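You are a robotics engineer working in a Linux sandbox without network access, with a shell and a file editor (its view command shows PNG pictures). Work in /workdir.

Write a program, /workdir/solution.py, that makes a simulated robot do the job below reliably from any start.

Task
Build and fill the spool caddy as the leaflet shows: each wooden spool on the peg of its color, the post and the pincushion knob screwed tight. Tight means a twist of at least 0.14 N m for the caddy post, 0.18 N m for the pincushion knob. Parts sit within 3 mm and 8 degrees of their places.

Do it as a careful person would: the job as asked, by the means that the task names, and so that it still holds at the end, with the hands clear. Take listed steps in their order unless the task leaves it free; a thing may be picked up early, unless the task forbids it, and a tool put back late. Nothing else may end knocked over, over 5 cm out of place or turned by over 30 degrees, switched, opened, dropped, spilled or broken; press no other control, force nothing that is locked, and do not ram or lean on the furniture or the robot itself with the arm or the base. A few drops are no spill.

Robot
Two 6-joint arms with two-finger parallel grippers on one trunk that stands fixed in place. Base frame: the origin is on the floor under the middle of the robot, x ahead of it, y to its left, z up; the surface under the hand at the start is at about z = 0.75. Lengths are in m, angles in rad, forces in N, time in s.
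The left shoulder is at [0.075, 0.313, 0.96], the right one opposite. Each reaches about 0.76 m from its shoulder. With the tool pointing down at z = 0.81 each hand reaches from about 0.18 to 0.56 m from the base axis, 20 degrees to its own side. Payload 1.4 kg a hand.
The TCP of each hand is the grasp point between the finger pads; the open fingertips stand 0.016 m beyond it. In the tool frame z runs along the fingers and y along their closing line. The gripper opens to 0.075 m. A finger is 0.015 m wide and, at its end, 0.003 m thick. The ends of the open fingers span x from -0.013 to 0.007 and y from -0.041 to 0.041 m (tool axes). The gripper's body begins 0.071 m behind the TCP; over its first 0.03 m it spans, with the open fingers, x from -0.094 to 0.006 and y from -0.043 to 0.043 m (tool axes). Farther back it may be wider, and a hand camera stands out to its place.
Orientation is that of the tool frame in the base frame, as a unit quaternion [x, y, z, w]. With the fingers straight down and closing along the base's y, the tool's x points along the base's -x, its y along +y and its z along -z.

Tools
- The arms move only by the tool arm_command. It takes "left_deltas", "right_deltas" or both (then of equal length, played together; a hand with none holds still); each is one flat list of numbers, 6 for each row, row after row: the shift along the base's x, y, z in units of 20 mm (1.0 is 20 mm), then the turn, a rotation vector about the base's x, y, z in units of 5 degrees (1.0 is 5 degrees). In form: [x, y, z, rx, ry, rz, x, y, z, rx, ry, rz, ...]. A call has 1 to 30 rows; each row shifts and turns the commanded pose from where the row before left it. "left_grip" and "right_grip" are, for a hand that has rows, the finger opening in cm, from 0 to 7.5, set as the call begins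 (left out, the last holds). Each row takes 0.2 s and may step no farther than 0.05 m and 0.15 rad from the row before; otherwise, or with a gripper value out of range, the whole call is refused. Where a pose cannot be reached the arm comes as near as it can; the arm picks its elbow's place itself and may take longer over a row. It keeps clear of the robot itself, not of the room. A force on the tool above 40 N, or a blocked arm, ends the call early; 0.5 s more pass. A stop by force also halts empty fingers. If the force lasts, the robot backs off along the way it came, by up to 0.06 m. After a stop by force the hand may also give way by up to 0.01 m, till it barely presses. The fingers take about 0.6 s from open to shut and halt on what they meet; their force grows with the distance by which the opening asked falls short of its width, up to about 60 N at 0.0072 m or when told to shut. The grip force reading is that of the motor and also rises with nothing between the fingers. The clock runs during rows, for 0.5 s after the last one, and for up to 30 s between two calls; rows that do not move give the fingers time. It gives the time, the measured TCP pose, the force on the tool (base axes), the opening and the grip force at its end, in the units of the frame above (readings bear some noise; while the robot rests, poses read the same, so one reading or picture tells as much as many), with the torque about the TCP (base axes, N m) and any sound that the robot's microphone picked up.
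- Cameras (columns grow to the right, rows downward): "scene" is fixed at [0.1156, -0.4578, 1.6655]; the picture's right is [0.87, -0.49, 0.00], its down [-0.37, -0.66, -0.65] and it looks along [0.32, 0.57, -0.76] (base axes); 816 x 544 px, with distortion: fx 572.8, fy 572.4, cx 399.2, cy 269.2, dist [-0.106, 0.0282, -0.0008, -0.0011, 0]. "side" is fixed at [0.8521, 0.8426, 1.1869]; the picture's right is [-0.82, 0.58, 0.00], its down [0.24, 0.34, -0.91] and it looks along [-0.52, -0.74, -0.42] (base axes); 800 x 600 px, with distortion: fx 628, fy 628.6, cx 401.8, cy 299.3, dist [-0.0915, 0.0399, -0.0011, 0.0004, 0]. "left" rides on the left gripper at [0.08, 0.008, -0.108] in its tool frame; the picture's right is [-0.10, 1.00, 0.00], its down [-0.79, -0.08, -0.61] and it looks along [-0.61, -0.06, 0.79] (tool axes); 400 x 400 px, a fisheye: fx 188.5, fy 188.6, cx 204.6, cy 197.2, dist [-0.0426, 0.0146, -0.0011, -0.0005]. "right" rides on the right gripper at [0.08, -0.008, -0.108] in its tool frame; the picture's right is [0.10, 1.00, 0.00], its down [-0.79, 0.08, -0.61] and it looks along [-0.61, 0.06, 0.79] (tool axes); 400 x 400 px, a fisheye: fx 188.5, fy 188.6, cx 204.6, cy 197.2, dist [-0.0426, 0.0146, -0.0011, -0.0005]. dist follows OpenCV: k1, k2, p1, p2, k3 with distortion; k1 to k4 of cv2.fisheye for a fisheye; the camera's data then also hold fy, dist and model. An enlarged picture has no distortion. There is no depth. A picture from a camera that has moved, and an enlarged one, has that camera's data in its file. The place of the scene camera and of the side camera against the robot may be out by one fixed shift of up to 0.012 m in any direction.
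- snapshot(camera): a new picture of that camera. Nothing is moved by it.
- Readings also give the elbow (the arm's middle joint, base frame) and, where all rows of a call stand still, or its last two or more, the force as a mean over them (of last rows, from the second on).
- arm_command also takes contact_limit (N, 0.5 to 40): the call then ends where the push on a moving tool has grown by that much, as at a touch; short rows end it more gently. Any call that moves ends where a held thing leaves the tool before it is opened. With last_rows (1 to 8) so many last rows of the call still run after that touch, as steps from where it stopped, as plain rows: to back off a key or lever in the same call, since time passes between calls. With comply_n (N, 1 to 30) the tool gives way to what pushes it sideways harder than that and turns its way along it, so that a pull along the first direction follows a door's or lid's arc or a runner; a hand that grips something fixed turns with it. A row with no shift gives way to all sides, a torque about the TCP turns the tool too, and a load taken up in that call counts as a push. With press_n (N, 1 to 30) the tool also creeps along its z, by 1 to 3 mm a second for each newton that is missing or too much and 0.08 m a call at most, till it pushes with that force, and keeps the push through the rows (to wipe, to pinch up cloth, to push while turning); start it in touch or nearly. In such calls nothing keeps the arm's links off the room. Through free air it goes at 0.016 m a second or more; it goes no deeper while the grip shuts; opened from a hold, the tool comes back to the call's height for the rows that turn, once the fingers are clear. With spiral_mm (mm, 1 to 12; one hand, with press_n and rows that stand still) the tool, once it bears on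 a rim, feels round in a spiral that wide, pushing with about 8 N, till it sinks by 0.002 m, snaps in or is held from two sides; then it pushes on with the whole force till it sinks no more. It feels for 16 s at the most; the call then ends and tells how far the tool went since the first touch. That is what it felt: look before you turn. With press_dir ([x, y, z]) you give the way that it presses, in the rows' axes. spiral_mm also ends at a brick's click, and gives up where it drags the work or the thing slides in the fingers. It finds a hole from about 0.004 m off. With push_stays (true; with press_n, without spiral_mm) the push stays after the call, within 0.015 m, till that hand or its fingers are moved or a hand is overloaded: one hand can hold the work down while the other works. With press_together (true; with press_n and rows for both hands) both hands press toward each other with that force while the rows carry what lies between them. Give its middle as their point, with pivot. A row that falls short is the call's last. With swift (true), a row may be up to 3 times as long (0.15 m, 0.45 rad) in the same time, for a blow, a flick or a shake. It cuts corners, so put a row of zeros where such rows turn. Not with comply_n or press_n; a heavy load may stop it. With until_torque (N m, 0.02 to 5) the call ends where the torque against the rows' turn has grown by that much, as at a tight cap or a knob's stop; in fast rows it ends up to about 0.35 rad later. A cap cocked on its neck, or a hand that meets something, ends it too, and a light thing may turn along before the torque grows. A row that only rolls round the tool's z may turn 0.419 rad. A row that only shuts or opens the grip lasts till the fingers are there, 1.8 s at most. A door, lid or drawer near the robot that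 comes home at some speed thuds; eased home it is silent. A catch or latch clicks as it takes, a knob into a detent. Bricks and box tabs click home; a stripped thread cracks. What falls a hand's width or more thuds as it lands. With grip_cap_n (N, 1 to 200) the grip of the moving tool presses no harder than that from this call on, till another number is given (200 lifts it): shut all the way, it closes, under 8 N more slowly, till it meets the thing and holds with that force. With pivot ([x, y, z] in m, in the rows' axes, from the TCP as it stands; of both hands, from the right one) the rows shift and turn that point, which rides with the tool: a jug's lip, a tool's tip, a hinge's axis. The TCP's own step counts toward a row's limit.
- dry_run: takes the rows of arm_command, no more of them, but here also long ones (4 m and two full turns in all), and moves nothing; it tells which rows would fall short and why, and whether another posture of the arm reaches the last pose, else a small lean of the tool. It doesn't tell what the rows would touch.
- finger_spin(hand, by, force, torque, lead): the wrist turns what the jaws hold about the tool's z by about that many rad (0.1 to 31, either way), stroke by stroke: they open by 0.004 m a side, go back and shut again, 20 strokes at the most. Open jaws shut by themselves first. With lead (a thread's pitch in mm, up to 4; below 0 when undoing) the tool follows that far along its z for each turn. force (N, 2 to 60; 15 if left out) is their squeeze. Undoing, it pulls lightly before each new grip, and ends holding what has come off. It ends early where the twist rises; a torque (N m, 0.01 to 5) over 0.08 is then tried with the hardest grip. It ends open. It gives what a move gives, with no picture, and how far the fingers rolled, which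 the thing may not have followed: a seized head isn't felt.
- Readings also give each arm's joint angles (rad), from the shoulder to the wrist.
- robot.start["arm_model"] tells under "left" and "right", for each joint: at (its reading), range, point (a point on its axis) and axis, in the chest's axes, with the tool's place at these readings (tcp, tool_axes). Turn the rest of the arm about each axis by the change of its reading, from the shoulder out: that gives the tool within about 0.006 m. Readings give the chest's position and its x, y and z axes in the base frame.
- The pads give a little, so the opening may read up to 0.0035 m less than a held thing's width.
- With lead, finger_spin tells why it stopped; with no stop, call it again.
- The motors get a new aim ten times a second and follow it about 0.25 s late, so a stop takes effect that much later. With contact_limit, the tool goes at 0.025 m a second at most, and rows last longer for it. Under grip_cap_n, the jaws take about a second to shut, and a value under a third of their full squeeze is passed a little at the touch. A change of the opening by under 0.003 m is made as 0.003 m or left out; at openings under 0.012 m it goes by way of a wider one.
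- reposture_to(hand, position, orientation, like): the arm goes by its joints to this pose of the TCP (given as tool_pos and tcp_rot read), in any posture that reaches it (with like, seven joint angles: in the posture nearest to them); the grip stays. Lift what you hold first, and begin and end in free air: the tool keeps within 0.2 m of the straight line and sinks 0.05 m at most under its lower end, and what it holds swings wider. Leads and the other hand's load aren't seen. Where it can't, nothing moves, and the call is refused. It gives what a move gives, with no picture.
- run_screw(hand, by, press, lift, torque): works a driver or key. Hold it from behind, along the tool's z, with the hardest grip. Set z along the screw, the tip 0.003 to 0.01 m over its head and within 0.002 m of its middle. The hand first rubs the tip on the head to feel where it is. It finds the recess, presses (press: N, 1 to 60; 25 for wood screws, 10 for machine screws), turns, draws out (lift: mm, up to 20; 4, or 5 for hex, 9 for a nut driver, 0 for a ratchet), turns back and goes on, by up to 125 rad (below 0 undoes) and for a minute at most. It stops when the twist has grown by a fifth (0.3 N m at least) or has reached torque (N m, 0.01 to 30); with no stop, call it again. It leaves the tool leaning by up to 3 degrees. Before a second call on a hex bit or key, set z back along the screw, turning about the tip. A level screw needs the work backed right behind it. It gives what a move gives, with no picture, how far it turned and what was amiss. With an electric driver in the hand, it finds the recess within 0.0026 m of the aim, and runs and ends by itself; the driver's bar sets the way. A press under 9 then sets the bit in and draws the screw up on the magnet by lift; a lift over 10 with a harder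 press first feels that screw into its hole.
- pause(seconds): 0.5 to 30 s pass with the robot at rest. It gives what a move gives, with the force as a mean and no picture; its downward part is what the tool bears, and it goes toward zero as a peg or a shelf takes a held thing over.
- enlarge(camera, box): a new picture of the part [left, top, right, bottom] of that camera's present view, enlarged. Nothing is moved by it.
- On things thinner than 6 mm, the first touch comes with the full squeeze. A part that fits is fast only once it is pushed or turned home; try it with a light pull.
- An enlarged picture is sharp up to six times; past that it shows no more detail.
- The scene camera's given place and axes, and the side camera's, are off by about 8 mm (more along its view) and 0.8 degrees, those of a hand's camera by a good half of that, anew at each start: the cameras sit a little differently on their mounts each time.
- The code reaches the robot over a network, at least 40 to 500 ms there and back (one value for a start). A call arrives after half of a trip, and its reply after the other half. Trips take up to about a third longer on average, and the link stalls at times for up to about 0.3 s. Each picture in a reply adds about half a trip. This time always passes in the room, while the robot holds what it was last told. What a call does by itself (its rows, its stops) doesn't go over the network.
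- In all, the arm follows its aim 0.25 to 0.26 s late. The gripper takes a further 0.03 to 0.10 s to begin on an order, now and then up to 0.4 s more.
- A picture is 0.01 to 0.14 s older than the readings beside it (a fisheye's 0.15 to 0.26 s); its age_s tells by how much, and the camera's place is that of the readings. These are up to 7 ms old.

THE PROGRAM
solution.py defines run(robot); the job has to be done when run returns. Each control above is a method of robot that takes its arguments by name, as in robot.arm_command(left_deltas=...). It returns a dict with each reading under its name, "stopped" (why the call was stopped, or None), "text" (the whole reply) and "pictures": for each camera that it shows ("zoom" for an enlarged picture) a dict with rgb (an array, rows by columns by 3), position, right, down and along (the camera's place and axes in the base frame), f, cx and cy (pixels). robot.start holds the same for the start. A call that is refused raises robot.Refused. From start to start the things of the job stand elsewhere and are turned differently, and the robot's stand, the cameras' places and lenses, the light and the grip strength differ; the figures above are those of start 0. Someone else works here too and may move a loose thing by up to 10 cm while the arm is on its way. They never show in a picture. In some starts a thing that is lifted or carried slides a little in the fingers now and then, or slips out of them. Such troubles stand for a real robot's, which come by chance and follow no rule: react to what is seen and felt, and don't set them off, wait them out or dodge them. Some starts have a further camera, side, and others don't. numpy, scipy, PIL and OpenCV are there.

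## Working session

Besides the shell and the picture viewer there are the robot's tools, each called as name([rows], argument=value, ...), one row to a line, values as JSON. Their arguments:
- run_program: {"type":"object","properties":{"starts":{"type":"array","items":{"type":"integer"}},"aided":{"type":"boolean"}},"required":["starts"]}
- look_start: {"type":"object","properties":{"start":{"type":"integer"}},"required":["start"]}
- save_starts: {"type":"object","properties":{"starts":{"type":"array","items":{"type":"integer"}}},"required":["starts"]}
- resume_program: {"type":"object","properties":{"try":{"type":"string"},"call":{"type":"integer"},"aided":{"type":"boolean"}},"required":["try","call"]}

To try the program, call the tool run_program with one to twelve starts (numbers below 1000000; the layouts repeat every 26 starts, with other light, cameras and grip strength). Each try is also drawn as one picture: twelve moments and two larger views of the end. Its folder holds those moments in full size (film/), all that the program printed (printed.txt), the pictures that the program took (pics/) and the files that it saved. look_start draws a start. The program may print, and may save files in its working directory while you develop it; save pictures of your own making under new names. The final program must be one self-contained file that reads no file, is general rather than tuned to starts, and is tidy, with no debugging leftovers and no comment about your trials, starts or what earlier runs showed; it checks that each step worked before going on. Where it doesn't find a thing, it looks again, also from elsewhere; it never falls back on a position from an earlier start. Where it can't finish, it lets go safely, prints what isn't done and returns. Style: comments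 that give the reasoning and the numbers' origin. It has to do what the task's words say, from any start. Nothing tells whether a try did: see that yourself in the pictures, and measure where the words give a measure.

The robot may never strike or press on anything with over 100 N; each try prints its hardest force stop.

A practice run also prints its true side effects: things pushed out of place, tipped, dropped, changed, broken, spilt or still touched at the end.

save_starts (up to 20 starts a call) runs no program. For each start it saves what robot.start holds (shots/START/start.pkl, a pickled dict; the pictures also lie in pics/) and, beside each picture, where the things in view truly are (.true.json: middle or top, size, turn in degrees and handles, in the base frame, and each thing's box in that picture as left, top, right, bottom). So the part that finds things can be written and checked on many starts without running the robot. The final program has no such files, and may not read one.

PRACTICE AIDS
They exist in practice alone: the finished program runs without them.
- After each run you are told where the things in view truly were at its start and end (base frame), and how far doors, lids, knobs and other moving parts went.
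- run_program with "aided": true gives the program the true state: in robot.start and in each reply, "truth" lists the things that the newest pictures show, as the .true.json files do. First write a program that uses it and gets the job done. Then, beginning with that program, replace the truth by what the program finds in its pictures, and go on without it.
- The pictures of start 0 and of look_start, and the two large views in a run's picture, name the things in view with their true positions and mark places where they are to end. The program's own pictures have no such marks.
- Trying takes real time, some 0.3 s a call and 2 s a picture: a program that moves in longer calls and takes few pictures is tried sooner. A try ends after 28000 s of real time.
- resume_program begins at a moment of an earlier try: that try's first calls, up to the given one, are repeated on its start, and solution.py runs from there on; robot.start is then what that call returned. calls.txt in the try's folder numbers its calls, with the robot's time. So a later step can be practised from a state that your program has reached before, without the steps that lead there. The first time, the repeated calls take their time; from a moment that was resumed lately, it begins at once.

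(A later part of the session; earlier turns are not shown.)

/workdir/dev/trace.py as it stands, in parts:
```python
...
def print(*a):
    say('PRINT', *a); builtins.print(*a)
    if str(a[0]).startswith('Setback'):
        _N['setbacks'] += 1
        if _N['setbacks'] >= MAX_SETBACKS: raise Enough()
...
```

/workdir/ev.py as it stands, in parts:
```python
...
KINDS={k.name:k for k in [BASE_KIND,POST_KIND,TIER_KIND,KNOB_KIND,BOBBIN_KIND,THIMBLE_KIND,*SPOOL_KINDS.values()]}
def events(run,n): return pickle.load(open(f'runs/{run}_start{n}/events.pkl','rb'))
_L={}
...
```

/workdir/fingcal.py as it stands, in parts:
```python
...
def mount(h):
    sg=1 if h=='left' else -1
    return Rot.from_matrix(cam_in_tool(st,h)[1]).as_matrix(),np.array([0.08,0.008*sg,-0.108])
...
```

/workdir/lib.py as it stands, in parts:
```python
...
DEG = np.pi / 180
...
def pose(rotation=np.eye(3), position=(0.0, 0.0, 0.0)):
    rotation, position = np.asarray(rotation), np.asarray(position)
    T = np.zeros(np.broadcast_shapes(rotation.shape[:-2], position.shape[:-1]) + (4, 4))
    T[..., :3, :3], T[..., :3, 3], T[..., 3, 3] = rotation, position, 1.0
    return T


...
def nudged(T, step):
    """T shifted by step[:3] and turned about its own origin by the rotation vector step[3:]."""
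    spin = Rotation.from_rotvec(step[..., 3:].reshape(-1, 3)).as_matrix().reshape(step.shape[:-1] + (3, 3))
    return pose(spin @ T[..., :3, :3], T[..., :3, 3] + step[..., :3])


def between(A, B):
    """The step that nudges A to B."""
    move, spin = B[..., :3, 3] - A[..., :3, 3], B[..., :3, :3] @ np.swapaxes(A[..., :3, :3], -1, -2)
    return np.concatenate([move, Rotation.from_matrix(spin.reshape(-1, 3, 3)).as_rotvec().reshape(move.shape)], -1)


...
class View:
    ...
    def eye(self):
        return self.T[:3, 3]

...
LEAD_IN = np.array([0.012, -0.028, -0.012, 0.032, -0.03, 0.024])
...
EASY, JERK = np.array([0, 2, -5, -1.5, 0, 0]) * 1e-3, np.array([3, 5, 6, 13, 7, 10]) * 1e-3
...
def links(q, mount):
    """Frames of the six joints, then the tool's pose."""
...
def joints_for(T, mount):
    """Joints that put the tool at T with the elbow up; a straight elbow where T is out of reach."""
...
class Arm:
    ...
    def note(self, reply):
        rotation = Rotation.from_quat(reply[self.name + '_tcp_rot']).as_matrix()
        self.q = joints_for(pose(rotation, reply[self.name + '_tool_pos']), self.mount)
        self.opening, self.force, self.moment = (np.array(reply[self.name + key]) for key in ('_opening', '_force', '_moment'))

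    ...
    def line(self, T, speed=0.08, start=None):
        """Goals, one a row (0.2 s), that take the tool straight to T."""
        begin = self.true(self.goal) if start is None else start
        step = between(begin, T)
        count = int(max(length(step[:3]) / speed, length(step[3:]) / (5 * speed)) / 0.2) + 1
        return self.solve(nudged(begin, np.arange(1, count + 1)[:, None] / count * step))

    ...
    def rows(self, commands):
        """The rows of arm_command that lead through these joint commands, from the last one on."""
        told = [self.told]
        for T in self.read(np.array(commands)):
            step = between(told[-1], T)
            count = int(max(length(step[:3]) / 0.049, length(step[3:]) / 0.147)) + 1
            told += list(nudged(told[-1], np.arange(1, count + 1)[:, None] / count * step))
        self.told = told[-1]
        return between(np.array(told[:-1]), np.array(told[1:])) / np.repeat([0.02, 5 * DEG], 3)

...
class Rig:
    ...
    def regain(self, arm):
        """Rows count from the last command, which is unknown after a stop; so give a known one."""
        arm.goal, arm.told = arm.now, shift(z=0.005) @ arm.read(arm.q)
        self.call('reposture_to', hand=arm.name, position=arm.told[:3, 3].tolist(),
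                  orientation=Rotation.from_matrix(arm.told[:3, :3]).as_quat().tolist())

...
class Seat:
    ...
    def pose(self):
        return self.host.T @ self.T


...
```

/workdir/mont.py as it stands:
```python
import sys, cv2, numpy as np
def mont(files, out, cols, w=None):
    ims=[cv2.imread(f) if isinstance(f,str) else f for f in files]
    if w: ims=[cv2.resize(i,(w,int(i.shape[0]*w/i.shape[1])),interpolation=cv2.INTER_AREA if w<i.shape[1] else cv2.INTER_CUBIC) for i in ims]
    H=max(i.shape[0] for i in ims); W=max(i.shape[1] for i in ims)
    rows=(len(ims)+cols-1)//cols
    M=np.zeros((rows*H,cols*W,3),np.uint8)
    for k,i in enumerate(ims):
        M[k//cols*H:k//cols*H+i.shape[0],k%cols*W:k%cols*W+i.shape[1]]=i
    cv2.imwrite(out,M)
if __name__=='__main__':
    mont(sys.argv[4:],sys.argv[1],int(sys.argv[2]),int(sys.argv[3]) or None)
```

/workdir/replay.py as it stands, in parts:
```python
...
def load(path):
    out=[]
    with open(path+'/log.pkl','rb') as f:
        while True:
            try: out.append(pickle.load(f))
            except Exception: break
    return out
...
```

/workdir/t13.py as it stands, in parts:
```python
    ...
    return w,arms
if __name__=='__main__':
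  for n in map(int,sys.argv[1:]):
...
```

```bash
cd /workdir; cat > /tmp/a7.py <<'EOF'
import sys; sys.path.insert(0,'/workdir')
from ev import *
np.set_printoptions(precision=0,suppress=True,linewidth=200)
n,a,b=sys.argv[1],int(sys.argv[2]),int(sys.argv[3])
f=lambda v:' '.join('%4.0f'%x for x in v*1000)
for e in events('024',n):
    if a<=e['n']<=b and e['what']=='jog':
        print(e['n'],'chg',f(e['change']),'| dq',f(e['q']-e['q0']),'| way',''.join('+' if w>0 else '-' for w in e['way']),'lag',f(e['lag']))
EOF
OMP_NUM_THREADS=1 python3 /tmp/a7.py 13 229 245;OMP_NUM_THREADS=1 python3 /tmp/a7.py 13 305 321; OMP_NUM_THREADS=1 python3 /tmp/a7.py 0 305 360
```

```text
230 chg   -0    0    0    9    0  -27 | dq    9    8   -2    1    0  -22 | way -++-+- lag   20    2   16    6   18   16
231 chg    0  -14    0   12  -24    0 | dq   10   -1    0   -1  -38    5 | way -++--- lag   20    2   16   10   18   19
232 chg   -0  -12    0   13    0  -33 | dq    8    1   -0   -2   -0  -27 | way -++--- lag   20    2   16   14   14   19
233 chg    0  -13    0   14  -22    0 | dq   10   -1   -1    7  -29    4 | way -+++-- lag   20    2   16   18   14   22
234 chg    0  -11    0    9  -18    0 | dq    8    1   -0    2  -21    2 | way -+++-- lag   20    2   16   22   10   22
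235 chg    0    0    0    0  -16    0 | dq    9    4    0   -1  -20    4 | way -+++-- lag   20    2   16   25    9   22
236 chg    0  -10    0    0  -18    0 | dq    7    0    1   -2  -18    3 | way -+++-- lag   20    2   16   25    7   22
237 chg    0  -10    0    0  -18    0 | dq    8    0   -0   -1  -20    1 | way -+++-- lag   20    2   16   25    7   22
238 chg    0    0    0    0    0  -41 | dq    6    6   -4    2    0  -40 | way -+++-- lag   20    2   16   25    6   22
239 chg    0  -12    0    0  -15    0 | dq    8   -0    0   -2  -15    4 | way -+++-- lag   20    2   16   25    6   22
240 chg    0  -10    0    0  -22    0 | dq   11   -1    1   -1  -24    1 | way -+++-- lag   20    2   16   25    6   22
241 chg    0   -9    0    0  -25    0 | dq    9    0    0   -0  -22   -0 | way -+++-- lag   20    2   16   25    5   22
242 chg    0    0    0  -10  -23    0 | dq    9    0   -3  -27  -23    5 | way -++--- lag   20    2   16   25    6   22
243 chg    0    0    0   14  -27    0 | dq   11    3    1   10  -27    3 | way -+++-- lag   20    2   16   21    6   22
244 chg    0   35    0    0    0    0 | dq   10   29   -0  -22   -6    3 | way -+++-- lag   20    2   16   24    6   22
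245 chg    0   18    0    0    0    0 | dq    9    9   -1  -16  -19    0 | way -+++-- lag   20    2   16   24    6   22
306 chg    0    0    0    0    0  -14 | dq    6    2   -1   -3   -2  -12 | way -++-+- lag   18    2   19    4   14   23
307 chg    0    0    0    0  -14    0 | dq    6    0   -0   -3  -20    5 | way -++--- lag   18    2   19    4   14   24
308 chg    0    0    4    0  -17    0 | dq    6    0    5   -1  -18    4 | way -++--- lag   18    2   19    4   13   24
309 chg    0    0    0    0  -14    0 | dq    7    0   -0    0  -18    6 | way -++--- lag   18    2   19    4   12   24
310 chg    0    0    0    0  -15    0 | dq    8    0   -1    1  -19    5 | way -++--- lag   18    2   19    4   10   24
311 chg    0    0    0    0  -19    0 | dq    6    0    0   -1  -17    5 | way -++--- lag   18    2   19    4    8   24
312 chg    0    0    0    0  -19    0 | dq    6    0   -0    0  -17    3 | way -++--- lag   18    2   19    4    9   24
313 chg    0    0    0    0  -18    0 | dq    9    1   -2    1  -20    7 | way -++--- lag   18    2   19    4   10   24
314 chg    0    0    0    0  -23    0 | dq    7   -0    2   -4  -22    5 | way -++--- lag   18    2   19    4    9   24
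315 chg    0    0    0    0  -20    0 | dq    7    0   -1    3  -18    6 | way -++--- lag   18    2   19    4   10   24
316 chg    0    0   -4    0  -22    0 | dq    7   -0   -3   -4  -19    2 | way -+---- lag   18    2   19    4   11   24
317 chg    0    0    0    0  -23    0 | dq    6    1   -3    2  -23    3 | way -+---- lag   18    2   20    4   13   24
318 chg    0    0    0    0  -17    0 | dq    5   -0    0   -1  -14    4 | way -+---- lag   18    2   20    4   12   24
319 chg    0    0    0    0  -17    0 | dq    5    1   -1    2  -14    2 | way -+---- lag   18    2   20    4   14   24
320 chg    0   38    0    0    0    0 | dq    5   28   -0   -8   -4    3 | way -+---- lag   18    2   20    4   15   24
321 chg    0   13    0    0    0    0 | dq    1    3    1   -3   -5    1 | way -+---- lag   18    2   20    4   15   24
312 chg    0    0    0    0    0   -7 | dq    4   -0   -2    3   -3   -6 | way -++-+- lag   13   18   19   17   15   23
313 chg    0    0    0    0   -6    0 | dq    2   -0   -0    0   -8    3 | way -++--- lag   13   18   19   17   15   23
314 chg    0    0    0    0   -7    0 | dq    1    0   -2    2   -6    4 | way -++--- lag   13   18   19   17   16   23
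315 chg    0    0    0    0   -6    0 | dq    0   -0    0   -0   -5    7 | way -++--- lag   13   18   19   17   16   23
316 chg    0    0    0    0    0  -12 | dq    1    1   -3    2   -1   -9 | way -++--- lag   13   18   19   17   17   23
317 chg    0   38    0    0    0    0 | dq    0   24   -4   -1    0    4 | way -++--- lag   13   18   19   17   17   25
318 chg    0   16    0    0    0    0 | dq    1    1   -2    2   -2    6 | way -++--- lag   13   18   19   17   17   25
327 chg   -0    0   11    0    0   17 | dq    4    3    3    7   -3   38 | way -++-++ lag   13   16   20   20   18   21
328 chg    0    0    0    0   -8  -19 | dq    2   -3    4   -3  -16  -14 | way -++--- lag   13   16   24   20   18   17
329 chg    0    0    0    0    0   -7 | dq    1    0   -1    1   -0    1 | way -++--- lag   13   16   24   20   16   21
330 chg    0    0   -4    0    0  -23 | dq    0    2  -26    1    0  -22 | way -+---- lag   13   16   24   20   16   25
331 chg    0    0   18    0    0   -9 | dq   -0   -1    8   -0    1   -7 | way -++--- lag   13   16   20   20   16   25
332 chg    0    0   11    0    0    0 | dq    0   -1   11   -3   -0    8 | way -++--- lag   13   16   24   20   16   26
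333 chg    0    0    0    0    0  -19 | dq    0    0   -1    2   -0  -17 | way -++--- lag   13   16   24   20   16   26
334 chg    0   33    0    0    0    0 | dq    1   18   -1   -2   -3    4 | way -++--- lag   13   16   24   20   16   28
335 chg    0   16    0    0    0    0 | dq   -0   -0    0    0    1    3 | way -++--- lag   13   16   24   20   16   28
352 chg   -0   -8    4    0    0  -21 | dq    5   -1    4    2   -2  -17 | way -++-+- lag   13    5   22   16   15   23
353 chg   -0    0   -4    0  -14    0 | dq    1    2  -19    3  -16    7 | way -+---- lag   13    5   22   16   15   25
354 chg   -0    0    7    0    0  -32 | dq    0    0    8    0   -1  -27 | way -++--- lag   13    5   18   16   15   25
355 chg    0   27    0    0    0    0 | dq    1   13   -1   -1   -3   10 | way -++--- lag   13    5   18   16   15   27
356 chg    0   15    0    0    0    0 | dq   -0    0   -1    2    2    8 | way -++--- lag   13    5   18   16   15   27
```

```bash
cd /workdir; cat replay.py rp.py; cat src/10_geometry.py | head -90
```

```text
import pickle, cv2, numpy as np
def load(path):
    out=[]
    with open(path+'/log.pkl','rb') as f:
        while True:
            try: out.append(pickle.load(f))
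            except Exception: break
    return out
def unpack(r):
    r=dict(r); r['pictures']={c:{**p,'rgb':cv2.imdecode(p['rgb'],1)} for c,p in r.get('pictures',{}).items()}; return r
class Ended(BaseException): pass
class Replay:
    offline=True
    class Refused(Exception): pass
    def __init__(s,path,until=None):
        s.log=load(path); s.start=unpack(s.log[0][2]); s.n=1; s.until=until or len(s.log); s.truth={t['name'] + (str(t['centre']) if 'bobbin' in t['name'] else ''):t for t in s.start.get('truth',[])}; s.clock=0
    def __getattr__(s,name):
        if name.startswith('__'): raise AttributeError(name)
        def f(**k):
            if s.n>=s.until: raise Ended('end of log at %d'%s.n)
            n,kk,r=s.log[s.n]
            if n!=name: raise Ended('call %d: log has %s, program calls %s'%(s.n,n,name))
            s.n+=1
            if 'refused' in r: raise s.Refused(r['refused'])
            for t in r.get('truth',[]): s.truth[t['name'] + (str(t['centre']) if 'bobbin' in t['name'] else '')]=t
            s.clock=r.get('clock',s.clock)
            return unpack(r)
        return f
# offline replay of a run with its own solution.py (or the present one): from rp import *; S,R=start('018_start4')
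import sys,glob,types,builtins,numpy as np,cv2
from replay import *
from mont import mont
def start(run,own=True,until=None):
    path='runs/'+run
    S=types.ModuleType('S'); sys.modules['S']=S
    exec(compile(open(path+'/solution.py' if own else 'solution.py').read(),'solution.py','exec'),S.__dict__)
    return S,Replay(path,until)
def go(S,R,quiet=True):
    if quiet: S.say=lambda *a:None
    try: S.run(R)
    except Ended as e: print(e)
    return S._N.get('job')
from contextlib import suppress
from dataclasses import dataclass, replace
from functools import cached_property
from itertools import combinations_with_replacement, islice

import cv2
import numpy as np
from scipy.optimize import least_squares
from scipy.spatial.transform import Rotation

MM = 0.001
DEG = np.pi / 180
UP = np.array([0.0, 0.0, 1.0])
TABLE = 0.75        # height of the table top, from the task


class Trouble(Exception):
    """A step did not work out; the caller looks again and retries, or gives up."""


# ---------------------------------------------------------------------------------------------
# Poses: 4 x 4 matrices in the robot's base frame. Most helpers also take stacks of them.
# ---------------------------------------------------------------------------------------------

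def pose(rotation=np.eye(3), position=(0.0, 0.0, 0.0)):
    rotation, position = np.asarray(rotation), np.asarray(position)
    T = np.zeros(np.broadcast_shapes(rotation.shape[:-2], position.shape[:-1]) + (4, 4))
    T[..., :3, :3], T[..., :3, 3], T[..., 3, 3] = rotation, position, 1.0
    return T


def shift(x=0.0, y=0.0, z=0.0):
    return pose(position=np.stack(np.broadcast_arrays(x, y, z), -1))


def turn(axis, angle):
    """Rotation about the x, y or z axis (0, 1, 2)."""
    T = pose(position=np.zeros(np.shape(angle) + (3,)))
    i, j = (axis + 1) % 3, (axis + 2) % 3
    T[..., i, i] = T[..., j, j] = np.cos(angle)
    T[..., j, i], T[..., i, j] = np.sin(angle), -np.sin(angle)
    return T


def inverse(T):
    back = np.swapaxes(T[..., :3, :3], -1, -2)
    return pose(back, -(back @ T[..., :3, 3:])[..., 0])


def carry(T, points):
    """Points (n x 3) given in the frame T, in the frame that T is given in."""
    return points @ np.swapaxes(T[..., :3, :3], -1, -2) + T[..., None, :3, 3]


def nudged(T, step):
    """T shifted by step[:3] and turned about its own origin by the rotation vector step[3:]."""
    spin = Rotation.from_rotvec(step[..., 3:].reshape(-1, 3)).as_matrix().reshape(step.shape[:-1] + (3, 3))
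    return pose(spin @ T[..., :3, :3], T[..., :3, 3] + step[..., :3])


def between(A, B):
    """The step that nudges A to B."""
    move, spin = B[..., :3, 3] - A[..., :3, 3], B[..., :3, :3] @ np.swapaxes(A[..., :3, :3], -1, -2)
    return np.concatenate([move, Rotation.from_matrix(spin.reshape(-1, 3, 3)).as_rotvec().reshape(move.shape)], -1)


def length(v):
    return np.linalg.norm(v, axis=-1)


def unit(v):
    return v / (length(v)[..., None] + 1e-12)


def wrap(angle, period=2 * np.pi):
    return (angle + period / 2) % period - period / 2


def yaw_of(T):
    return np.arctan2(T[..., 1, 0], T[..., 0, 0])


def tilt_of(T):
    return np.arccos(np.clip(T[..., 2, 2], -1, 1))


def heading_of(v):
    return np.arctan2(v[..., 1], v[..., 0])
```

```bash
cd /workdir; cat > cmds.py <<'EOF'
# table of every moving call: dead-reckoned command, reading, wrench.  cmds.py run starts...
import sys,pickle
from lib import *
from replay import load
def table(run,n):
    L=load(f'runs/{run}_start{n}'); st=L[0][2]; out=[]
    rd=lambda r,a: pose(Rotation.from_quat(r[a+'_tcp_rot']).as_matrix(),r[a+'_tool_pos'])
    told={a:rd(st,a) for a in('left','right')}; mount={a:np.array([0.06,0.3 if a=='left' else -0.3,0.96]) for a in told}
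    for i,(name,k,r) in enumerate(L):
        if 'refused' in r or name not in('arm_command','reposture_to'): continue
        for a in told:
            if name=='reposture_to' and k['hand']==a:
                told[a]=pose(Rotation.from_quat(k['orientation']).as_matrix(),k['position']); path=[told[a]]
            elif a+'_deltas' in k:
                path=[told[a]]
                for row in np.reshape(k[a+'_deltas'],(-1,6)): path.append(nudged(path[-1],row*np.repeat([0.02,5*DEG],3)))
                told[a]=path[-1]
            else: continue
            T=rd(r,a); q=joints_for(T,mount[a]); J=between(links(q,mount[a])[-1],links(q+1e-5*np.eye(6),mount[a])[-1])/1e-5
            out.append(dict(n=i,name=name,arm=a,path=joints_for(np.array(path),mount[a]),q=q,told=told[a],T=T,tau=J@np.r_[r[a+'_force'],r[a+'_moment']],J=J,F=np.r_[r[a+'_force'],r[a+'_moment']],stopped=r['stopped'],text=r['text'] if r['stopped'] or 'reach' in r['text'] else '',clock=r['clock'],grip=k.get(a+'_grip'),opening=r[a+'_opening']))
    return out
if __name__=='__main__':
    for n in sys.argv[2:]: pickle.dump(table(sys.argv[1],n),open(f'runs/{sys.argv[1]}_start{n}/cmds.pkl','wb'))
EOF
export OMP_NUM_THREADS=1; python3 cmds.py 024 13 0; cat > /tmp/a8.py <<'EOF'
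import sys,pickle,numpy as np
n,arm,step=sys.argv[1],sys.argv[2],int(sys.argv[3])
f=lambda v:' '.join('%4.0f'%x for x in v*1000)
K=np.array([80,80,80,10,10,10])
C=[e for e in pickle.load(open(f'/workdir/runs/024_start{n}/cmds.pkl','rb')) if e['arm'][0]==arm]
for e in C[::step]:
    d=e['path'][-1]-e['q']; x=d+e['tau']/K
    print('%4d'%e['n'],e['name'][:3],'q',' '.join('%5.2f'%x for x in e['q']),'| cmd-q',f(d),'| diff',f(x),'| cart',f(e['J'].T@x),e['stopped'] or '')
EOF
python3 /tmp/a8.py 13 l 7
```

```text
   1 rep q  0.72  0.09  0.21  1.27  0.01  0.71 | cmd-q   -1   -0  -19   14    0   -1 | diff   -0   10    1   80  -14   -9 | cart  -13  -15   -0  -70   59    9 
  27 arm q -0.08  0.92 -0.88  1.41  0.04 -0.34 | cmd-q   -8   28   -0   -3   14  -10 | diff   -1   14   -9  -10   26    1 | cart    4    3   -4   25   -8    1 
 115 arm q  0.21  1.10 -0.56  0.99 -0.28 -1.73 | cmd-q   -7   27    1   -4    9   -7 | diff   -8   22    3   40   -5    3 | cart  -13   -8  -12  -19   63  -11 
 132 arm q -0.24  0.56  0.76 -0.94  0.04 -0.03 | cmd-q    1    7   -4    2    0   -1 | diff   -1   -0   -1   -9   -5   -6 | cart    1   -2    2   -9   -8   -3 
 144 arm q -0.13  0.73 -0.22  0.72 -0.44  0.83 | cmd-q    6  -10  -20   -3   -7   22 | diff   -5    5   -3   83  -28   -8 | cart  -21   -5   -5  -17   92   -8 
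 153 arm q -0.31  0.82 -0.39  0.93  0.46 -1.13 | cmd-q   -4   19  -16   10    6   -8 | diff   -5   16  -12   61   -2    8 | cart  -13    2   -6   20   65  -13 
 161 arm q -0.31  0.82 -0.39  0.92  0.45 -1.12 | cmd-q   -9   19  -18   20    9  -25 | diff    4   45   32  327   25   34 | cart  -88   35  -39  157  390  -21 
 170 arm q -0.12  0.73 -0.22  0.72 -0.45  0.85 | cmd-q   -4  -16  -23    2   -4   -3 | diff   -5  -14  -25  -20    2   -9 | cart   13   -4   15   -7  -55    3 
 179 arm q -0.13  0.73 -0.23  0.73 -0.43  0.84 | cmd-q    3  -18  -18   -8  -20    7 | diff   -5   10   11  110  -13  -11 | cart  -31   -1  -13    2  136   -0 
 188 arm q -0.31  0.82 -0.39  0.94  0.46 -1.12 | cmd-q  -12   14  -13    8    7  -18 | diff    4   35   35  311   33   41 | cart  -84   35  -34  157  368  -26 
 196 arm q -0.10  0.74 -0.22  0.73 -0.45  0.87 | cmd-q   -8  -21  -21    5   -5   -4 | diff  -18    0   -1   73  -14  -22 | cart  -20  -10   -3  -12   83   -4 
 215 arm q  0.20  0.30  0.54  0.22 -0.22 -0.72 | cmd-q  -19  -42   25  -25   17   12 | diff  -10  -46   -0 -151   51   -2 | cart   37   11   27   82 -184   17 
 232 arm q -0.22  0.36  0.88 -0.76 -0.06 -0.27 | cmd-q  -10  -12   -4    7    7   -4 | diff  -13  -11    9   42   -5  -11 | cart  -10   -5   -6   -3   42  -12 
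 239 arm q -0.16  0.37  0.88 -0.77 -0.17 -0.29 | cmd-q  -11  -10   -6   -1    2   -1 | diff  -22   -9    5   34  -33  -12 | cart  -11  -14   -4  -21   37  -46 
 250 arm q -0.19  0.36  0.89 -0.81 -0.20 -0.13 | cmd-q  -23   -3   11    1   18  -18 | diff  -11  -20   -8  -69   48  -10 | cart   16   -1   24   -6  -96   36 
 269 arm q -0.43  0.27  0.75 -0.14 -0.07  0.06 | cmd-q  -13  -29  -20   31   16   -7 | diff  -15  -11   -6   72    8   -8 | cart  -13    0   -3   24   51   -4 
 300 arm q -0.32  0.52  0.36 -0.09 -0.01 -0.02 | cmd-q  -18    4   14   -3   12  -22 | diff  -11  -19   -3  -51   24  -12 | cart   12   -6   17  -15  -72   14 
 311 arm q -0.27  0.52  0.36 -0.10 -0.12 -0.00 | cmd-q   -6    2   -5   -2   -2   -3 | diff   -9   -7   -3   23  -14  -14 | cart   -5   -7    2  -16   19   -9 
 318 arm q -0.23  0.53  0.36 -0.10 -0.25  0.03 | cmd-q   -5    1   -4   -3   -3   -2 | diff  -11   -5    4   48  -24  -13 | cart  -13   -7   -5  -14   55  -19 
 336 arm q -0.28  0.53  0.35 -0.08 -0.15  0.12 | cmd-q  -16   -4   13   -6    8  -19 | diff  -10  -17   -6  -78   19  -10 | cart   19   -8   20  -21  -97   10 
 346 arm q -0.24  0.53  0.35 -0.08 -0.25  0.13 | cmd-q   -5    1   -3   -3   -1   -5 | diff  -11   -2   -2   17  -20  -16 | cart   -6   -8   -0  -20   23  -14 
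 353 arm q -0.19  0.54  0.34 -0.08 -0.39  0.17 | cmd-q   -8    1   -4   -1    1   -5 | diff  -14   -3   11   75  -40  -24 | cart  -23  -10  -10  -26   98  -27 
 366 arm q -0.22  0.54  0.33 -0.05 -0.31  0.19 | cmd-q   -7    2   -7    2   -5   -3 | diff  -18    3    8   84  -41  -28 | cart  -26  -11  -13  -24  112  -27 
 373 arm q -0.17  0.55  0.30 -0.05 -0.47  0.22 | cmd-q   -8    2    2   -0    6   -4 | diff   -9   -4    1    8   -9  -17 | cart   -4   -6    1  -15   16   -4 
 380 arm q -0.14  0.60  0.28 -0.03 -0.54  0.23 | cmd-q  -19   -7   18  -10   13  -25 | diff   -7  -25   -6 -107   48   -5 | cart   28   -0   23   13 -138   28 
 392 arm q  0.10  0.65  0.01  0.14  0.04 -0.06 | cmd-q  -12  -43  -11   25    5  -14 | diff   -7  -13   14  106   18   -5 | cart  -24   -3  -13   -1  107   10 
 425 arm q -0.32  0.56  0.24  0.09 -0.02 -0.02 | cmd-q  -15    6   16  -10    7  -16 | diff  -11  -13    3  -39   16   -8 | cart    7   -6   10   -9  -48    5 
 436 arm q -0.28  0.56  0.23  0.09 -0.09 -0.05 | cmd-q   -4    2   -4   -4   -4   -4 | diff   -8   -3    1   37  -13  -14 | cart  -10   -4   -3   -8   40   -5 
 443 arm q -0.24  0.56  0.23  0.09 -0.18 -0.04 | cmd-q   -6    3   -7    0   -2   -4 | diff  -10    4    4   70  -11  -15 | cart  -18   -3  -11    2   83   -5 
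 458 arm q -0.29  0.57  0.22  0.11 -0.07 -0.04 | cmd-q   -4    1   -3   -5   -2   -4 | diff   -8   -1   10   78  -17  -14 | cart  -22   -1  -12    4   91   -8 
 465 arm q -0.25  0.57  0.22  0.10 -0.11 -0.19 | cmd-q   -6    2   -7    1    3   -5 | diff   -9   10   17  119  -12  -11 | cart  -33    1  -24   21  146   -9 
 472 arm q -0.24  0.59  0.19  0.13 -0.15 -0.18 | cmd-q  -16   -9   16   -8    6  -20 | diff  -11  -24   -5  -96   17  -12 | cart   24   -9   23  -23 -120    9 
 485 arm q  0.17  0.28  0.48  0.11 -0.12  0.13 | cmd-q  -15  -43  -18   38    9  -13 | diff  -11  -18    7  112   25   -8 | cart  -24   -5   -9   -4  103   11 
 511 arm q -0.58  1.05 -0.60  1.21  0.57  1.46 | cmd-q  -17   36  -33   37   18  -31 | diff  -26   27  -40   25   14  -15 | cart   -2  -11   -1   15   -5  -14 
 531 arm q -0.56  0.94 -0.35  0.94  0.56  1.59 | cmd-q   -9   -7  -30   28   -0  -13 | diff  -16    0  -34  -23  -27   -1 | cart    8  -18    5  -53  -34  -16 
 538 arm q -0.49  0.80 -0.17  0.77  0.35  1.68 | cmd-q   -9  -15  -16   15   -4  -10 | diff  -27  -21  -41 -132  -40   20 | cart   33  -39   22 -120 -147  -52 
 549 arm q -0.46  0.75 -0.11  0.72  0.26  1.71 | cmd-q  -24   26  -28   26   21  -27 | diff  -11   17  -22   97   66  -34 | cart  -14   12   -1   88   48   36 
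 558 arm q  0.62 -0.25  0.26  1.29 -0.42  1.02 | cmd-q   -3  -24  -28   35   -9   -5 | diff   -6  -13  -14   54   -6   -9 | cart   -8   -9    5  -24   20    1 
 626 arm q -0.18  0.45  0.09  0.35  0.01 -0.05 | cmd-q   -5    2   -6    1    0   -1 | diff  -10  -10  -10   15  -13   -9 | cart   -1   -7    7  -17   -2  -12 
 633 arm q -0.14  0.45  0.09  0.34 -0.11 -0.03 | cmd-q   -8    3   -7    0    4   -5 | diff  -14  -14  -20  -28  -19  -14 | cart   10  -12   17  -31  -56  -15 
 640 arm q -0.12  0.50  0.11  0.30 -0.20 -0.01 | cmd-q  -16   44   33  -53   19  -20 | diff   -6  -30  -17 -160   21  -12 | cart   41   -5   37  -14 -204   16 
 649 arm q -0.32  0.09  1.08 -0.30  0.13 -0.15 | cmd-q  -17  -32  -26   46    3  -11 | diff  -19  -12   -7  113  -10  -17 | cart  -20   -2   -8   12   93  -13 
 683 arm q -0.39  0.15  0.96 -0.18  0.21 -0.31 | cmd-q  -22   -6    4   13   13  -24 | diff  -17  -22   -9  -23   34  -14 | cart   11   -5   12   -4  -60   14 
```

```bash
cd /workdir; cat > /tmp/a9.py <<'EOF'
import sys,pickle,numpy as np
sys.path.insert(0,'/workdir')
from lib import between
n,arm,a,b=sys.argv[1],sys.argv[2],int(sys.argv[3]),int(sys.argv[4])
f=lambda v:' '.join('%4.0f'%x for x in v*1000)
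C=[e for e in pickle.load(open(f'/workdir/runs/024_start{n}/cmds.pkl','rb')) if e['arm'][0]==arm]
t=0
for e in C:
    d=e['path'][-1]-e['q']
    if a<=e['n']<=b: print('%4d'%e['n'],e['name'][:3],len(e['path'])-1,'%.1f'%(e['clock']-t),'q',' '.join('%5.2f'%x for x in e['q']),'| cmd-q',f(d),'| cart',f(between(e['T'],e['told'])[:3]),'F',e['F'][:3],e['stopped'] or '')
    t=e['clock']
EOF
python3 /tmp/a9.py 13 l 194 230; python3 - <<'EOF'
import sys; sys.path.insert(0,'/workdir')
from replay import load
L=load('/workdir/runs/024_start13')
for i in range(198,216):
    if L[i][0]=='arm_command': print(i,L[i][2]['text'][:150].replace('\n',' | '), [k for k in L[i][2].keys() if 'left' not in k and 'right' not in k])
print(L[212][2]['text'][:900])
EOF
```

```text
 194 arm 2 1.7 q -0.27  0.82 -0.37  0.90  0.44 -1.10 | cmd-q   -5  -29   13    3  -12   -4 | cart   -2   -4    9 F [ 3.8 -1.1 -0.8] 
 195 arm 22 5.1 q -0.10  0.74 -0.22  0.72 -0.44  0.85 | cmd-q   -7  -22  -25    7  -15   14 | cart    7   -6   18 F [-5.6 -1.3 -3.2] 
 196 arm 2 1.3 q -0.10  0.74 -0.22  0.73 -0.45  0.87 | cmd-q   -8  -21  -21    5   -5   -4 | cart    6   -5   16 F [-2.2 -1.4 -3.1] 
 197 arm 20 4.6 q -0.29  0.81 -0.37  0.90  0.45 -1.09 | cmd-q  -14   13  -14   22   10  -33 | cart   -3   -5   -3 F [-10.4   5.3  -0.2] 
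 199 arm 6 3.0 q -0.29  0.80 -0.52  1.07  0.45 -1.11 | cmd-q  -15  -41   -3   14   10  -15 | cart   -1   -6   20 F [ 1.2  0.1 -2.5] 
 204 arm 25 8.5 q  0.78  0.96 -0.37  0.99 -0.45 -1.58 | cmd-q   -8   -9   58  -33   10  -16 | cart   -5   -8  -10 F [-1.   0.   2.8] 
 211 arm 10 8.2 q  0.79  1.04 -0.34  0.87 -0.45 -1.58 | cmd-q   -9  -16   70  -43   12  -16 | cart   -6  -10   -9 F [-0.5 -0.5  2.7] 
 212 arm 3 1.3 q  0.78  1.04 -0.34  0.87 -0.44 -1.58 | cmd-q   -7  -21   75  -46    4  -17 | cart   -6  -10   -8 F [0.7 1.3 2.6] 
 213 arm 6 1.8 q  0.78  0.98 -0.38  1.00 -0.44 -1.58 | cmd-q   -6  -67   42  -19    3  -16 | cart    2   -1   20 F [ 0.   0.6 -3.1] 
 215 arm 20 6.8 q  0.20  0.30  0.54  0.22 -0.22 -0.72 | cmd-q  -19  -42   25  -25   17   12 | cart    1   -4    9 F [ 6.2  1.9 -0.8] 
 216 arm 20 4.6 q -0.24  0.31  0.71 -0.36 -0.03 -0.20 | cmd-q  -20    3   11   -5   14  -16 | cart   -5   -6   -4 F [1.3 1.  3.4] 
 218 arm 11 3.9 q -0.26  0.32  0.90 -0.75  0.02 -0.23 | cmd-q  -22   -4    8    3   17  -18 | cart   -5   -6   -2 F [0.8 1.  4.1] 
 224 arm 7 3.8 q -0.26  0.35  0.89 -0.77  0.01 -0.23 | cmd-q  -24   -3   12   -4   21  -16 | cart   -5   -7   -2 F [0.1 1.2 3.4] 
 229 arm 4 2.8 q -0.25  0.36  0.89 -0.77  0.01 -0.25 | cmd-q   -9   -6   -3    8   -0   -4 | cart   -1   -4    2 F [-3.3  0.2  2.3] 
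 230 arm 4 1.5 q -0.24  0.36  0.89 -0.77 -0.03 -0.24 | cmd-q  -10  -13   -5   13   10   -5 | cart    1   -3    5 F [-2.2 -0.2  0.4] 
199 clock: 347.8 | left_tool_pos: [0.5431, 0.1963, 0.8909] | left_tcp_rot: [-0.409, 0.879, 0.105, 0.22] | left_force: [1.2, 0.1, -2.5] | left_mean force: [0.88, 0 ['stopped', 'text', 'clock', 'chest position', 'chest axes', 'truth', 'pictures']
204 clock: 356.3 | left_tool_pos: [0.4748, 0.5535, 0.8204] | left_tcp_rot: [0.902, -0.372, 0.203, 0.087] | left_force: [-1.0, 0.0, 2.8] | left_mean force: [-0.51, ['stopped', 'text', 'clock', 'chest position', 'chest axes', 'truth', 'pictures']
211 clock: 364.5 | left_tool_pos: [0.4736, 0.5557, 0.7755] | left_tcp_rot: [0.902, -0.369, 0.204, 0.088] | left_force: [-0.5, -0.5, 2.7] | left_mean force: [-1.37 ['stopped', 'text', 'clock', 'chest position', 'chest axes', 'truth', 'pictures']
212 clock: 365.8 | left_tool_pos: [0.4739, 0.556, 0.7747] | left_tcp_rot: [0.903, -0.37, 0.201, 0.086] | left_force: [0.7, 1.3, 2.6] | left_mean force: [-0.6, 0.9 ['stopped', 'text', 'clock', 'chest position', 'chest axes', 'truth', 'pictures']
213 clock: 367.6 | left_tool_pos: [0.4726, 0.5528, 0.8116] | left_tcp_rot: [0.904, -0.368, 0.196, 0.097] | left_force: [0.0, 0.6, -3.1] | left_mean force: [-0.79, ['stopped', 'text', 'clock', 'chest position', 'chest axes', 'truth', 'pictures']
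215 clock: 374.4 | left_tool_pos: [0.4554, 0.3125, 0.8537] | left_tcp_rot: [-0.399, 0.875, -0.169, 0.215] | left_force: [6.2, 1.9, -0.8] | left_moment: [-0.03, 0. ['stopped', 'text', 'clock', 'chest position', 'chest axes', 'truth', 'pictures']
clock: 365.8
left_tool_pos: [0.4739, 0.556, 0.7747]
left_tcp_rot: [0.903, -0.37, 0.201, 0.086]
left_force: [0.7, 1.3, 2.6]
left_mean force: [-0.6, 0.98, 2.36]
left_moment: [-0.1, 0.02, 0.0]
left_opening: 0.0278
left_finger_force: 55.2
left_joint angles: [-0.784, 1.044, 0.0, 1.229, 0.871, 1.129, 1.58]
left_elbow: [0.236, 0.475, 1.0932]
right_tool_pos: [0.2781, -0.4062, 1.0494]
right_tcp_rot: [-0.221, 0.942, 0.045, 0.248]
right_force: [0.2, -0.2, -0.6]
right_mean force: [0.66, -0.3, -0.23]
right_moment: [-0.02, -0.03, -0.05]
right_opening: 0.0751
right_finger_force: 0.0
right_joint angles: [-0.597, -0.258, 0.0, 1.78, 1.33, 1.145, -0.995]
right_elbow: [0.021, -0.2729, 1.2149]
left joints allow a turn about the tool's z of: [3.665, -0.349]
chest position: [-0.0, 0.0, 0.9599]
chest axes: [[1.0, 0.0, 0.0], [0.0, 1.0, 0.0], [0.0, 0.0, 1.0]]
```

```bash
cd /workdir; export OMP_NUM_THREADS=1; python3 cmds.py 024 1 2 3 4 5 7 8 11 12 15; cat > /tmp/a10.py <<'EOF'
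import sys,pickle,numpy as np,cv2
sys.path.insert(0,'/workdir')
from lib import *
FR=np.array([6,18,16,13.5,13,11])*1e-3
rows=[]
for n in [13,12,0,5]:
  ims=[]
  for arm in 'lr':
    C=[e for e in pickle.load(open(f'/workdir/runs/024_start{n}/cmds.pkl','rb')) if e['arm'][0]==arm]
    im=np.full((240,700,3),255,np.uint8); cv2.line(im,(0,120),(700,120),(200,200,200)); cv2.line(im,(0,70),(700,70),(230,230,230)); cv2.line(im,(0,170),(700,170),(230,230,230))
    for e in C:
        if e['name']!='arm_command': cv2.line(im,(int(e['n']*.8),0),(int(e['n']*.8),240),(0,0,0)); continue
        p=e['path']
        if len(p)>6 and np.abs(p[-1]-p[-3]).max()<1e-6 and (np.abs((p[-3]-p[-4])+LEAD_IN/3)<0.002).all():
            d=p[-1]-e['q']+np.sign(LEAD_IN)*FR-EASY; c=e['J'].T@d
            for k,col in enumerate([(0,0,255),(0,160,0),(255,0,0)]): cv2.circle(im,(int(e['n']*.8),int(120-c[k]*1e4)),2,col,-1)
    cv2.putText(im,f'{n} {arm}',(5,15),0,0.5,(0,0,0)); ims.append(im)
  rows.append(np.hstack(ims))
cv2.imwrite('/workdir/v/drift.png',np.vstack(rows))
EOF
python3 /tmp/a10.py
```

```text
(no output)
```

View /workdir/v/drift.png

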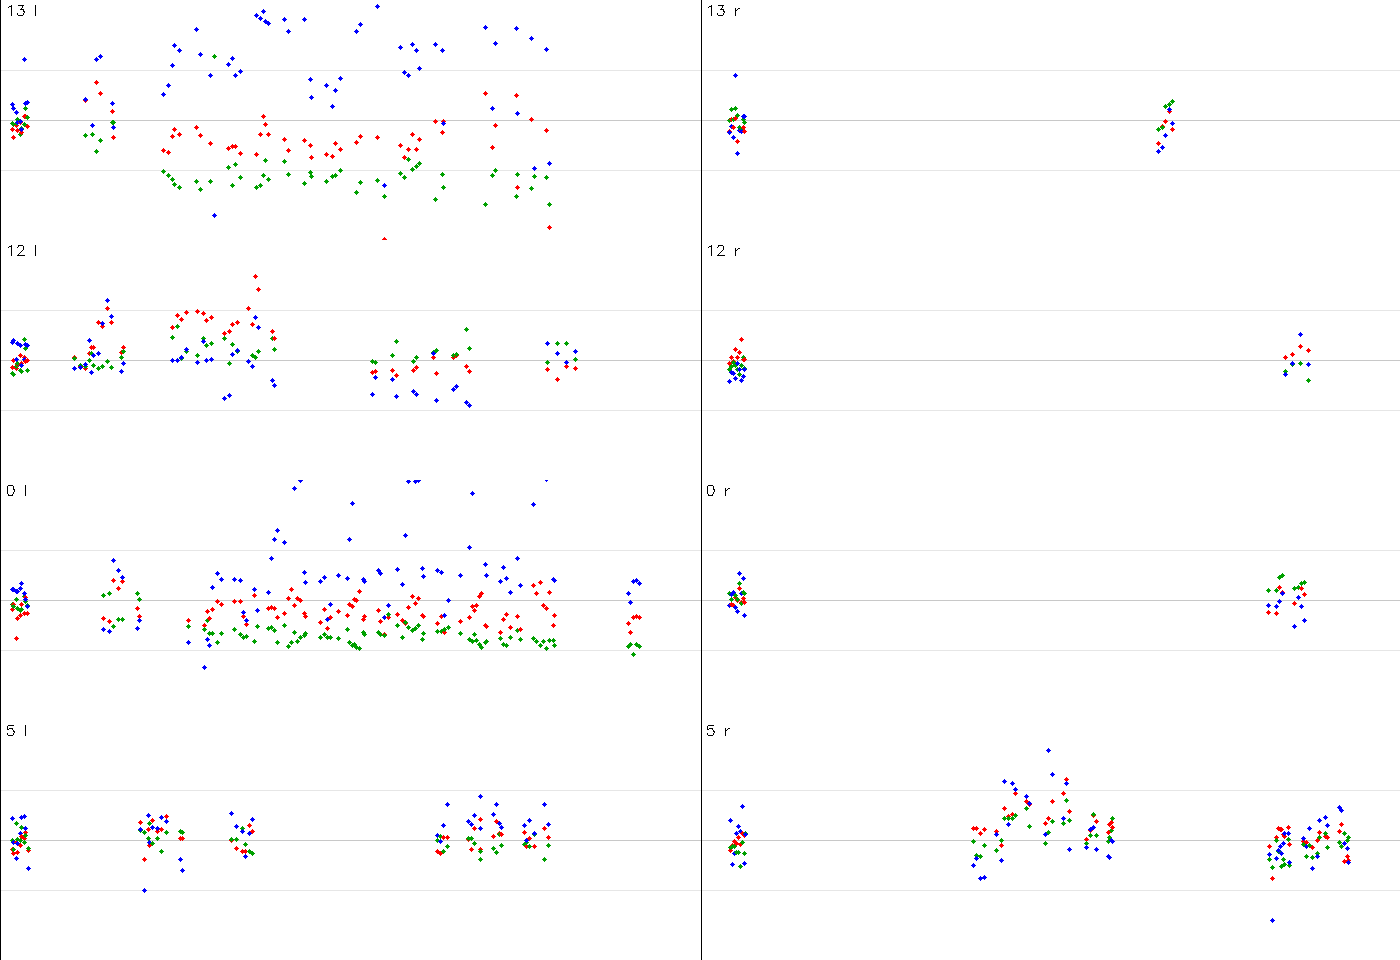

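```bash
cd /workdir; python3 /tmp/a9.py 13 l 140 193 | cut -c1-135; ./sy 024 13 140 200
```

```text
 140 arm 26 7.7 q -0.31  0.78 -0.51  1.09  0.45 -1.13 | cmd-q   -6   21    4  -11   13  -13 | cart    1   -1  -10 F [-3.5  2.8  1. ] 
 142 arm 10 3.2 q -0.31  0.82 -0.39  0.93  0.45 -1.13 | cmd-q   -7   22   10   -8   13   -9 | cart   -3   -1  -12 F [1.3 0.9 3.4] 
 143 arm 2 1.1 q -0.31  0.81 -0.39  0.93  0.46 -1.13 | cmd-q   -7   25    8   -8    5   -9 | cart   -3   -2  -14 F [-2.   1.5  4.2] 
 144 arm 22 5.1 q -0.13  0.73 -0.22  0.72 -0.44  0.83 | cmd-q    6  -10  -20   -3   -7   22 | cart    9    1   11 F [-2.4 -1.5 -1.5] 
 145 arm 2 1.2 q -0.13  0.73 -0.23  0.73 -0.44  0.85 | cmd-q    3  -11  -16   -6   -7    4 | cart    7   -0   11 F [-3.8 -1.1 -1.6] 
 146 arm 20 4.6 q -0.31  0.82 -0.39  0.92  0.45 -1.12 | cmd-q   -6   19  -16   20   11  -23 | cart   -2   -1   -5 F [-11.    5.8  -1. ]
 148 arm 2 2.7 q -0.31  0.82 -0.39  0.94  0.46 -1.14 | cmd-q   -5   19  -15    9    6   -7 | cart   -0   -2   -5 F [-7.1  2.5  0.1] 
 149 arm 22 5.1 q -0.13  0.73 -0.22  0.72 -0.44  0.83 | cmd-q    5  -13  -24    1  -12   16 | cart    9   -0   14 F [-2.1 -1.4 -3.5] 
 150 arm 2 1.2 q -0.13  0.73 -0.22  0.72 -0.44  0.84 | cmd-q    4  -12  -24    1  -11    8 | cart    8   -1   13 F [-0.7 -0.7 -2.1] 
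 151 arm 20 4.7 q -0.31  0.82 -0.39  0.93  0.45 -1.13 | cmd-q   -5   19  -18   17   10  -17 | cart   -1   -1   -4 F [-10.8   5.3  -1.2]
 153 arm 2 3.7 q -0.31  0.82 -0.39  0.93  0.46 -1.13 | cmd-q   -4   19  -16   10    6   -8 | cart   -0   -1   -5 F [-1.7  0.5  1.3] 
 154 arm 22 5.2 q -0.13  0.73 -0.22  0.72 -0.43  0.83 | cmd-q    7  -12  -25    1  -17   20 | cart    9   -0   14 F [ 1.7 -2.1 -2. ] 
 155 arm 2 1.2 q -0.13  0.73 -0.22  0.72 -0.44  0.84 | cmd-q    7  -11  -26    2  -15    6 | cart    9   -0   13 F [-1.7 -0.8 -2.7] 
 156 arm 20 4.6 q -0.31  0.82 -0.38  0.91  0.45 -1.12 | cmd-q  -12   22  -26   30   16  -23 | cart   -2   -3   -3 F [-9.7  4.7 -0.4] 
 158 arm 2 2.7 q -0.31  0.82 -0.38  0.92  0.45 -1.13 | cmd-q   -8   20  -22   21    8  -11 | cart   -1   -3   -4 F [-9.1  5.   0.8] 
 159 arm 22 5.0 q -0.13  0.73 -0.22  0.72 -0.45  0.84 | cmd-q    5  -18  -21    3   -6   13 | cart    8    1   15 F [-3.3 -1.9 -2.7] 
 160 arm 2 1.3 q -0.12  0.73 -0.22  0.72 -0.45  0.85 | cmd-q   -1  -17  -20    1   -5   -2 | cart    7   -2   14 F [-1.8 -0.8 -2. ] 
 161 arm 20 4.6 q -0.31  0.82 -0.39  0.92  0.45 -1.12 | cmd-q   -9   19  -18   20    9  -25 | cart   -1   -3   -4 F [-11.7   5.1  -1.5]
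 163 arm 2 2.4 q -0.31  0.82 -0.38  0.93  0.45 -1.13 | cmd-q   -9   19  -19   17    8  -14 | cart   -1   -3   -4 F [-9.7  3.7  0. ] 
 164 arm 22 5.0 q -0.13  0.73 -0.22  0.72 -0.44  0.84 | cmd-q    5  -17  -21    0   -9   11 | cart    9    0   15 F [-8.8 -1.  -5.9] 
 165 arm 2 1.3 q -0.12  0.73 -0.23  0.73 -0.44  0.85 | cmd-q    0  -17  -10   -5   -7   -0 | cart    6   -2   12 F [-2.5 -0.2 -2.1] 
 166 arm 20 4.9 q -0.31  0.82 -0.39  0.93  0.45 -1.13 | cmd-q  -10   17  -16   17   11  -15 | cart   -1   -3   -4 F [-11.2   5.5  -1.1]
 168 arm 2 2.6 q -0.31  0.82 -0.39  0.94  0.46 -1.13 | cmd-q  -10   14  -14    9    5  -15 | cart   -0   -4   -3 F [-8.1  4.4  0. ] 
 169 arm 22 5.1 q -0.13  0.73 -0.22  0.72 -0.43  0.84 | cmd-q    5  -17  -23   -2  -20    7 | cart    9   -2   16 F [-0.9 -1.8 -2.9] 
 170 arm 2 1.2 q -0.12  0.73 -0.22  0.72 -0.45  0.85 | cmd-q   -4  -16  -23    2   -4   -3 | cart    7   -4   14 F [ 1.6 -0.7 -0.5] 
 171 arm 20 4.6 q -0.31  0.82 -0.39  0.92  0.45 -1.11 | cmd-q  -12   14  -12   20   12  -29 | cart   -3   -4   -4 F [-11.9   5.7  -1. ]
 173 arm 2 3.0 q -0.31  0.83 -0.39  0.94  0.46 -1.13 | cmd-q  -11   12   -9    7    5  -14 | cart   -1   -5   -3 F [-10.5   5.3   0.8] 
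 174 arm 22 5.1 q -0.13  0.74 -0.22  0.73 -0.44  0.85 | cmd-q    2  -19  -19   -3  -11   -0 | cart    8   -2   16 F [-6.1 -0.2 -3.2] 
 175 arm 2 1.2 q -0.12  0.73 -0.22  0.72 -0.44  0.85 | cmd-q   -2  -16  -22    3  -10    1 | cart    7   -3   15 F [-4.2  0.2 -2.2] 
 176 arm 20 4.7 q -0.31  0.82 -0.39  0.92  0.45 -1.11 | cmd-q  -11   16  -17   20   11  -29 | cart   -2   -4   -3 F [-11.6   5.4  -1.7]
 178 arm 2 2.6 q -0.31  0.82 -0.39  0.93  0.46 -1.13 | cmd-q  -11   18  -18   12    7  -17 | cart    0   -5   -3 F [-10.9   5.1  -1.1] 
 179 arm 22 5.0 q -0.13  0.73 -0.23  0.73 -0.43  0.84 | cmd-q    3  -18  -18   -8  -20    7 | cart    9   -3   15 F [-4.2 -0.6 -3.6] 
 180 arm 2 1.3 q -0.12  0.73 -0.22  0.73 -0.44  0.85 | cmd-q   -4  -16  -20   -6   -7   -1 | cart    8   -4   14 F [-2.  -0.2 -2.2] 
 181 arm 20 4.6 q -0.31  0.83 -0.39  0.92  0.45 -1.11 | cmd-q  -11   13  -16   22    9  -28 | cart   -2   -4   -2 F [-10.2   5.3  -1.2]
 183 arm 2 3.2 q -0.31  0.83 -0.39  0.93  0.46 -1.13 | cmd-q  -12   12  -13   12    3  -17 | cart   -1   -6   -2 F [-8.1  4.1  0.1] 
 184 arm 22 5.1 q -0.13  0.73 -0.22  0.72 -0.44  0.85 | cmd-q    4  -17  -26    4  -16    4 | cart    8   -2   16 F [-5.4 -1.6 -4.8] 
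 185 arm 2 1.6 q -0.12  0.73 -0.23  0.72 -0.44  0.85 | cmd-q   -2  -16  -11    2  -10    0 | cart    4   -3   11 F [-3.  -0.2 -2.7] 
 186 arm 20 4.6 q -0.30  0.82 -0.38  0.92  0.45 -1.11 | cmd-q  -13   17  -19   22   12  -29 | cart   -2   -4   -3 F [-9.8  5.3 -0.6] 
 188 arm 2 2.4 q -0.31  0.82 -0.39  0.94  0.46 -1.12 | cmd-q  -12   14  -13    8    7  -18 | cart   -0   -5   -3 F [-11.6   5.5  -0.7] 
 189 arm 22 5.1 q -0.12  0.74 -0.23  0.73 -0.43  0.83 | cmd-q   -6  -22  -14   -7  -26   15 | cart    7   -8   16 F [-4.6  0.1 -2.1] 
 190 arm 2 1.3 q -0.12  0.74 -0.23  0.73 -0.44  0.85 | cmd-q   -6  -19  -14   -4   -8   -4 | cart    6   -5   14 F [-4.2  0.2 -2.4] 
 191 arm 20 4.6 q -0.30  0.82 -0.38  0.91  0.45 -1.11 | cmd-q  -18   17  -22   30   17  -28 | cart   -3   -6   -2 F [-11.4   4.6  -0.3]
 193 arm 3 2.4 q -0.28  0.82 -0.38  0.92  0.44 -1.10 | cmd-q   -5  -33   21   -8  -14   -0 | cart   -2   -5   10 F [ 8.7 -4.   1. ] 
[140 182] inspect [-0.04 -0.01 3.35] lean [0.07 0.1 0.] ++++ sup
[143 193] down err [3.16 -1.08 3.75] F [1.3 0.9 3.4]
[148 205] stroke 110 3.00 caddy -0.5 off [-1.02 0.07] [-90.0, -41.0, 118.0, -59.0]
[153 219] stroke 110 3.00 caddy 0.1 off [-0.81 0.48] [-90.0, -151.0, 118.0, -59.0]
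[158 234] stroke 110 3.00 caddy 0.1 off [-1.11 -0.2] [-90.0, 100.0, 118.0, -59.0]
[163 247] stroke 110 3.00 caddy -0.1 off [-0.59 0.77] [-90.0, -10.0, 118.0, -59.0]
[168 261] stroke 110 3.00 caddy 0.3 off [0.05 2.61] [-90.0, -120.0, 118.0, -59.0]
[173 274] stroke 110 3.00 caddy -0.8 off [-0.53 1.93] [-90.0, 130.0, 118.0, -59.0]
[178 288] stroke 110 3.00 caddy 0.9 off [0.35 2.53] [-91.0, 19.0, 118.0, -59.0]
[183 302] stroke 110 3.00 caddy 0.0 off [0.1 2.89] [-91.0, -91.0, 118.0, -59.0]
[188 316] stroke 110 3.00 caddy 0.3 off [-0.9 2.85] [-91.0, 159.0, 118.0, -59.0]
[193 330] stroke 110 3.00 caddy 17.3 off [0.7 9.92] [-108.0, 50.0, 118.0, -59.0]
[199 345] stroke 110 3.00 caddy 109.2 off [-1.4 10.28] [143.0, -59.0, 118.0, -59.0]
```

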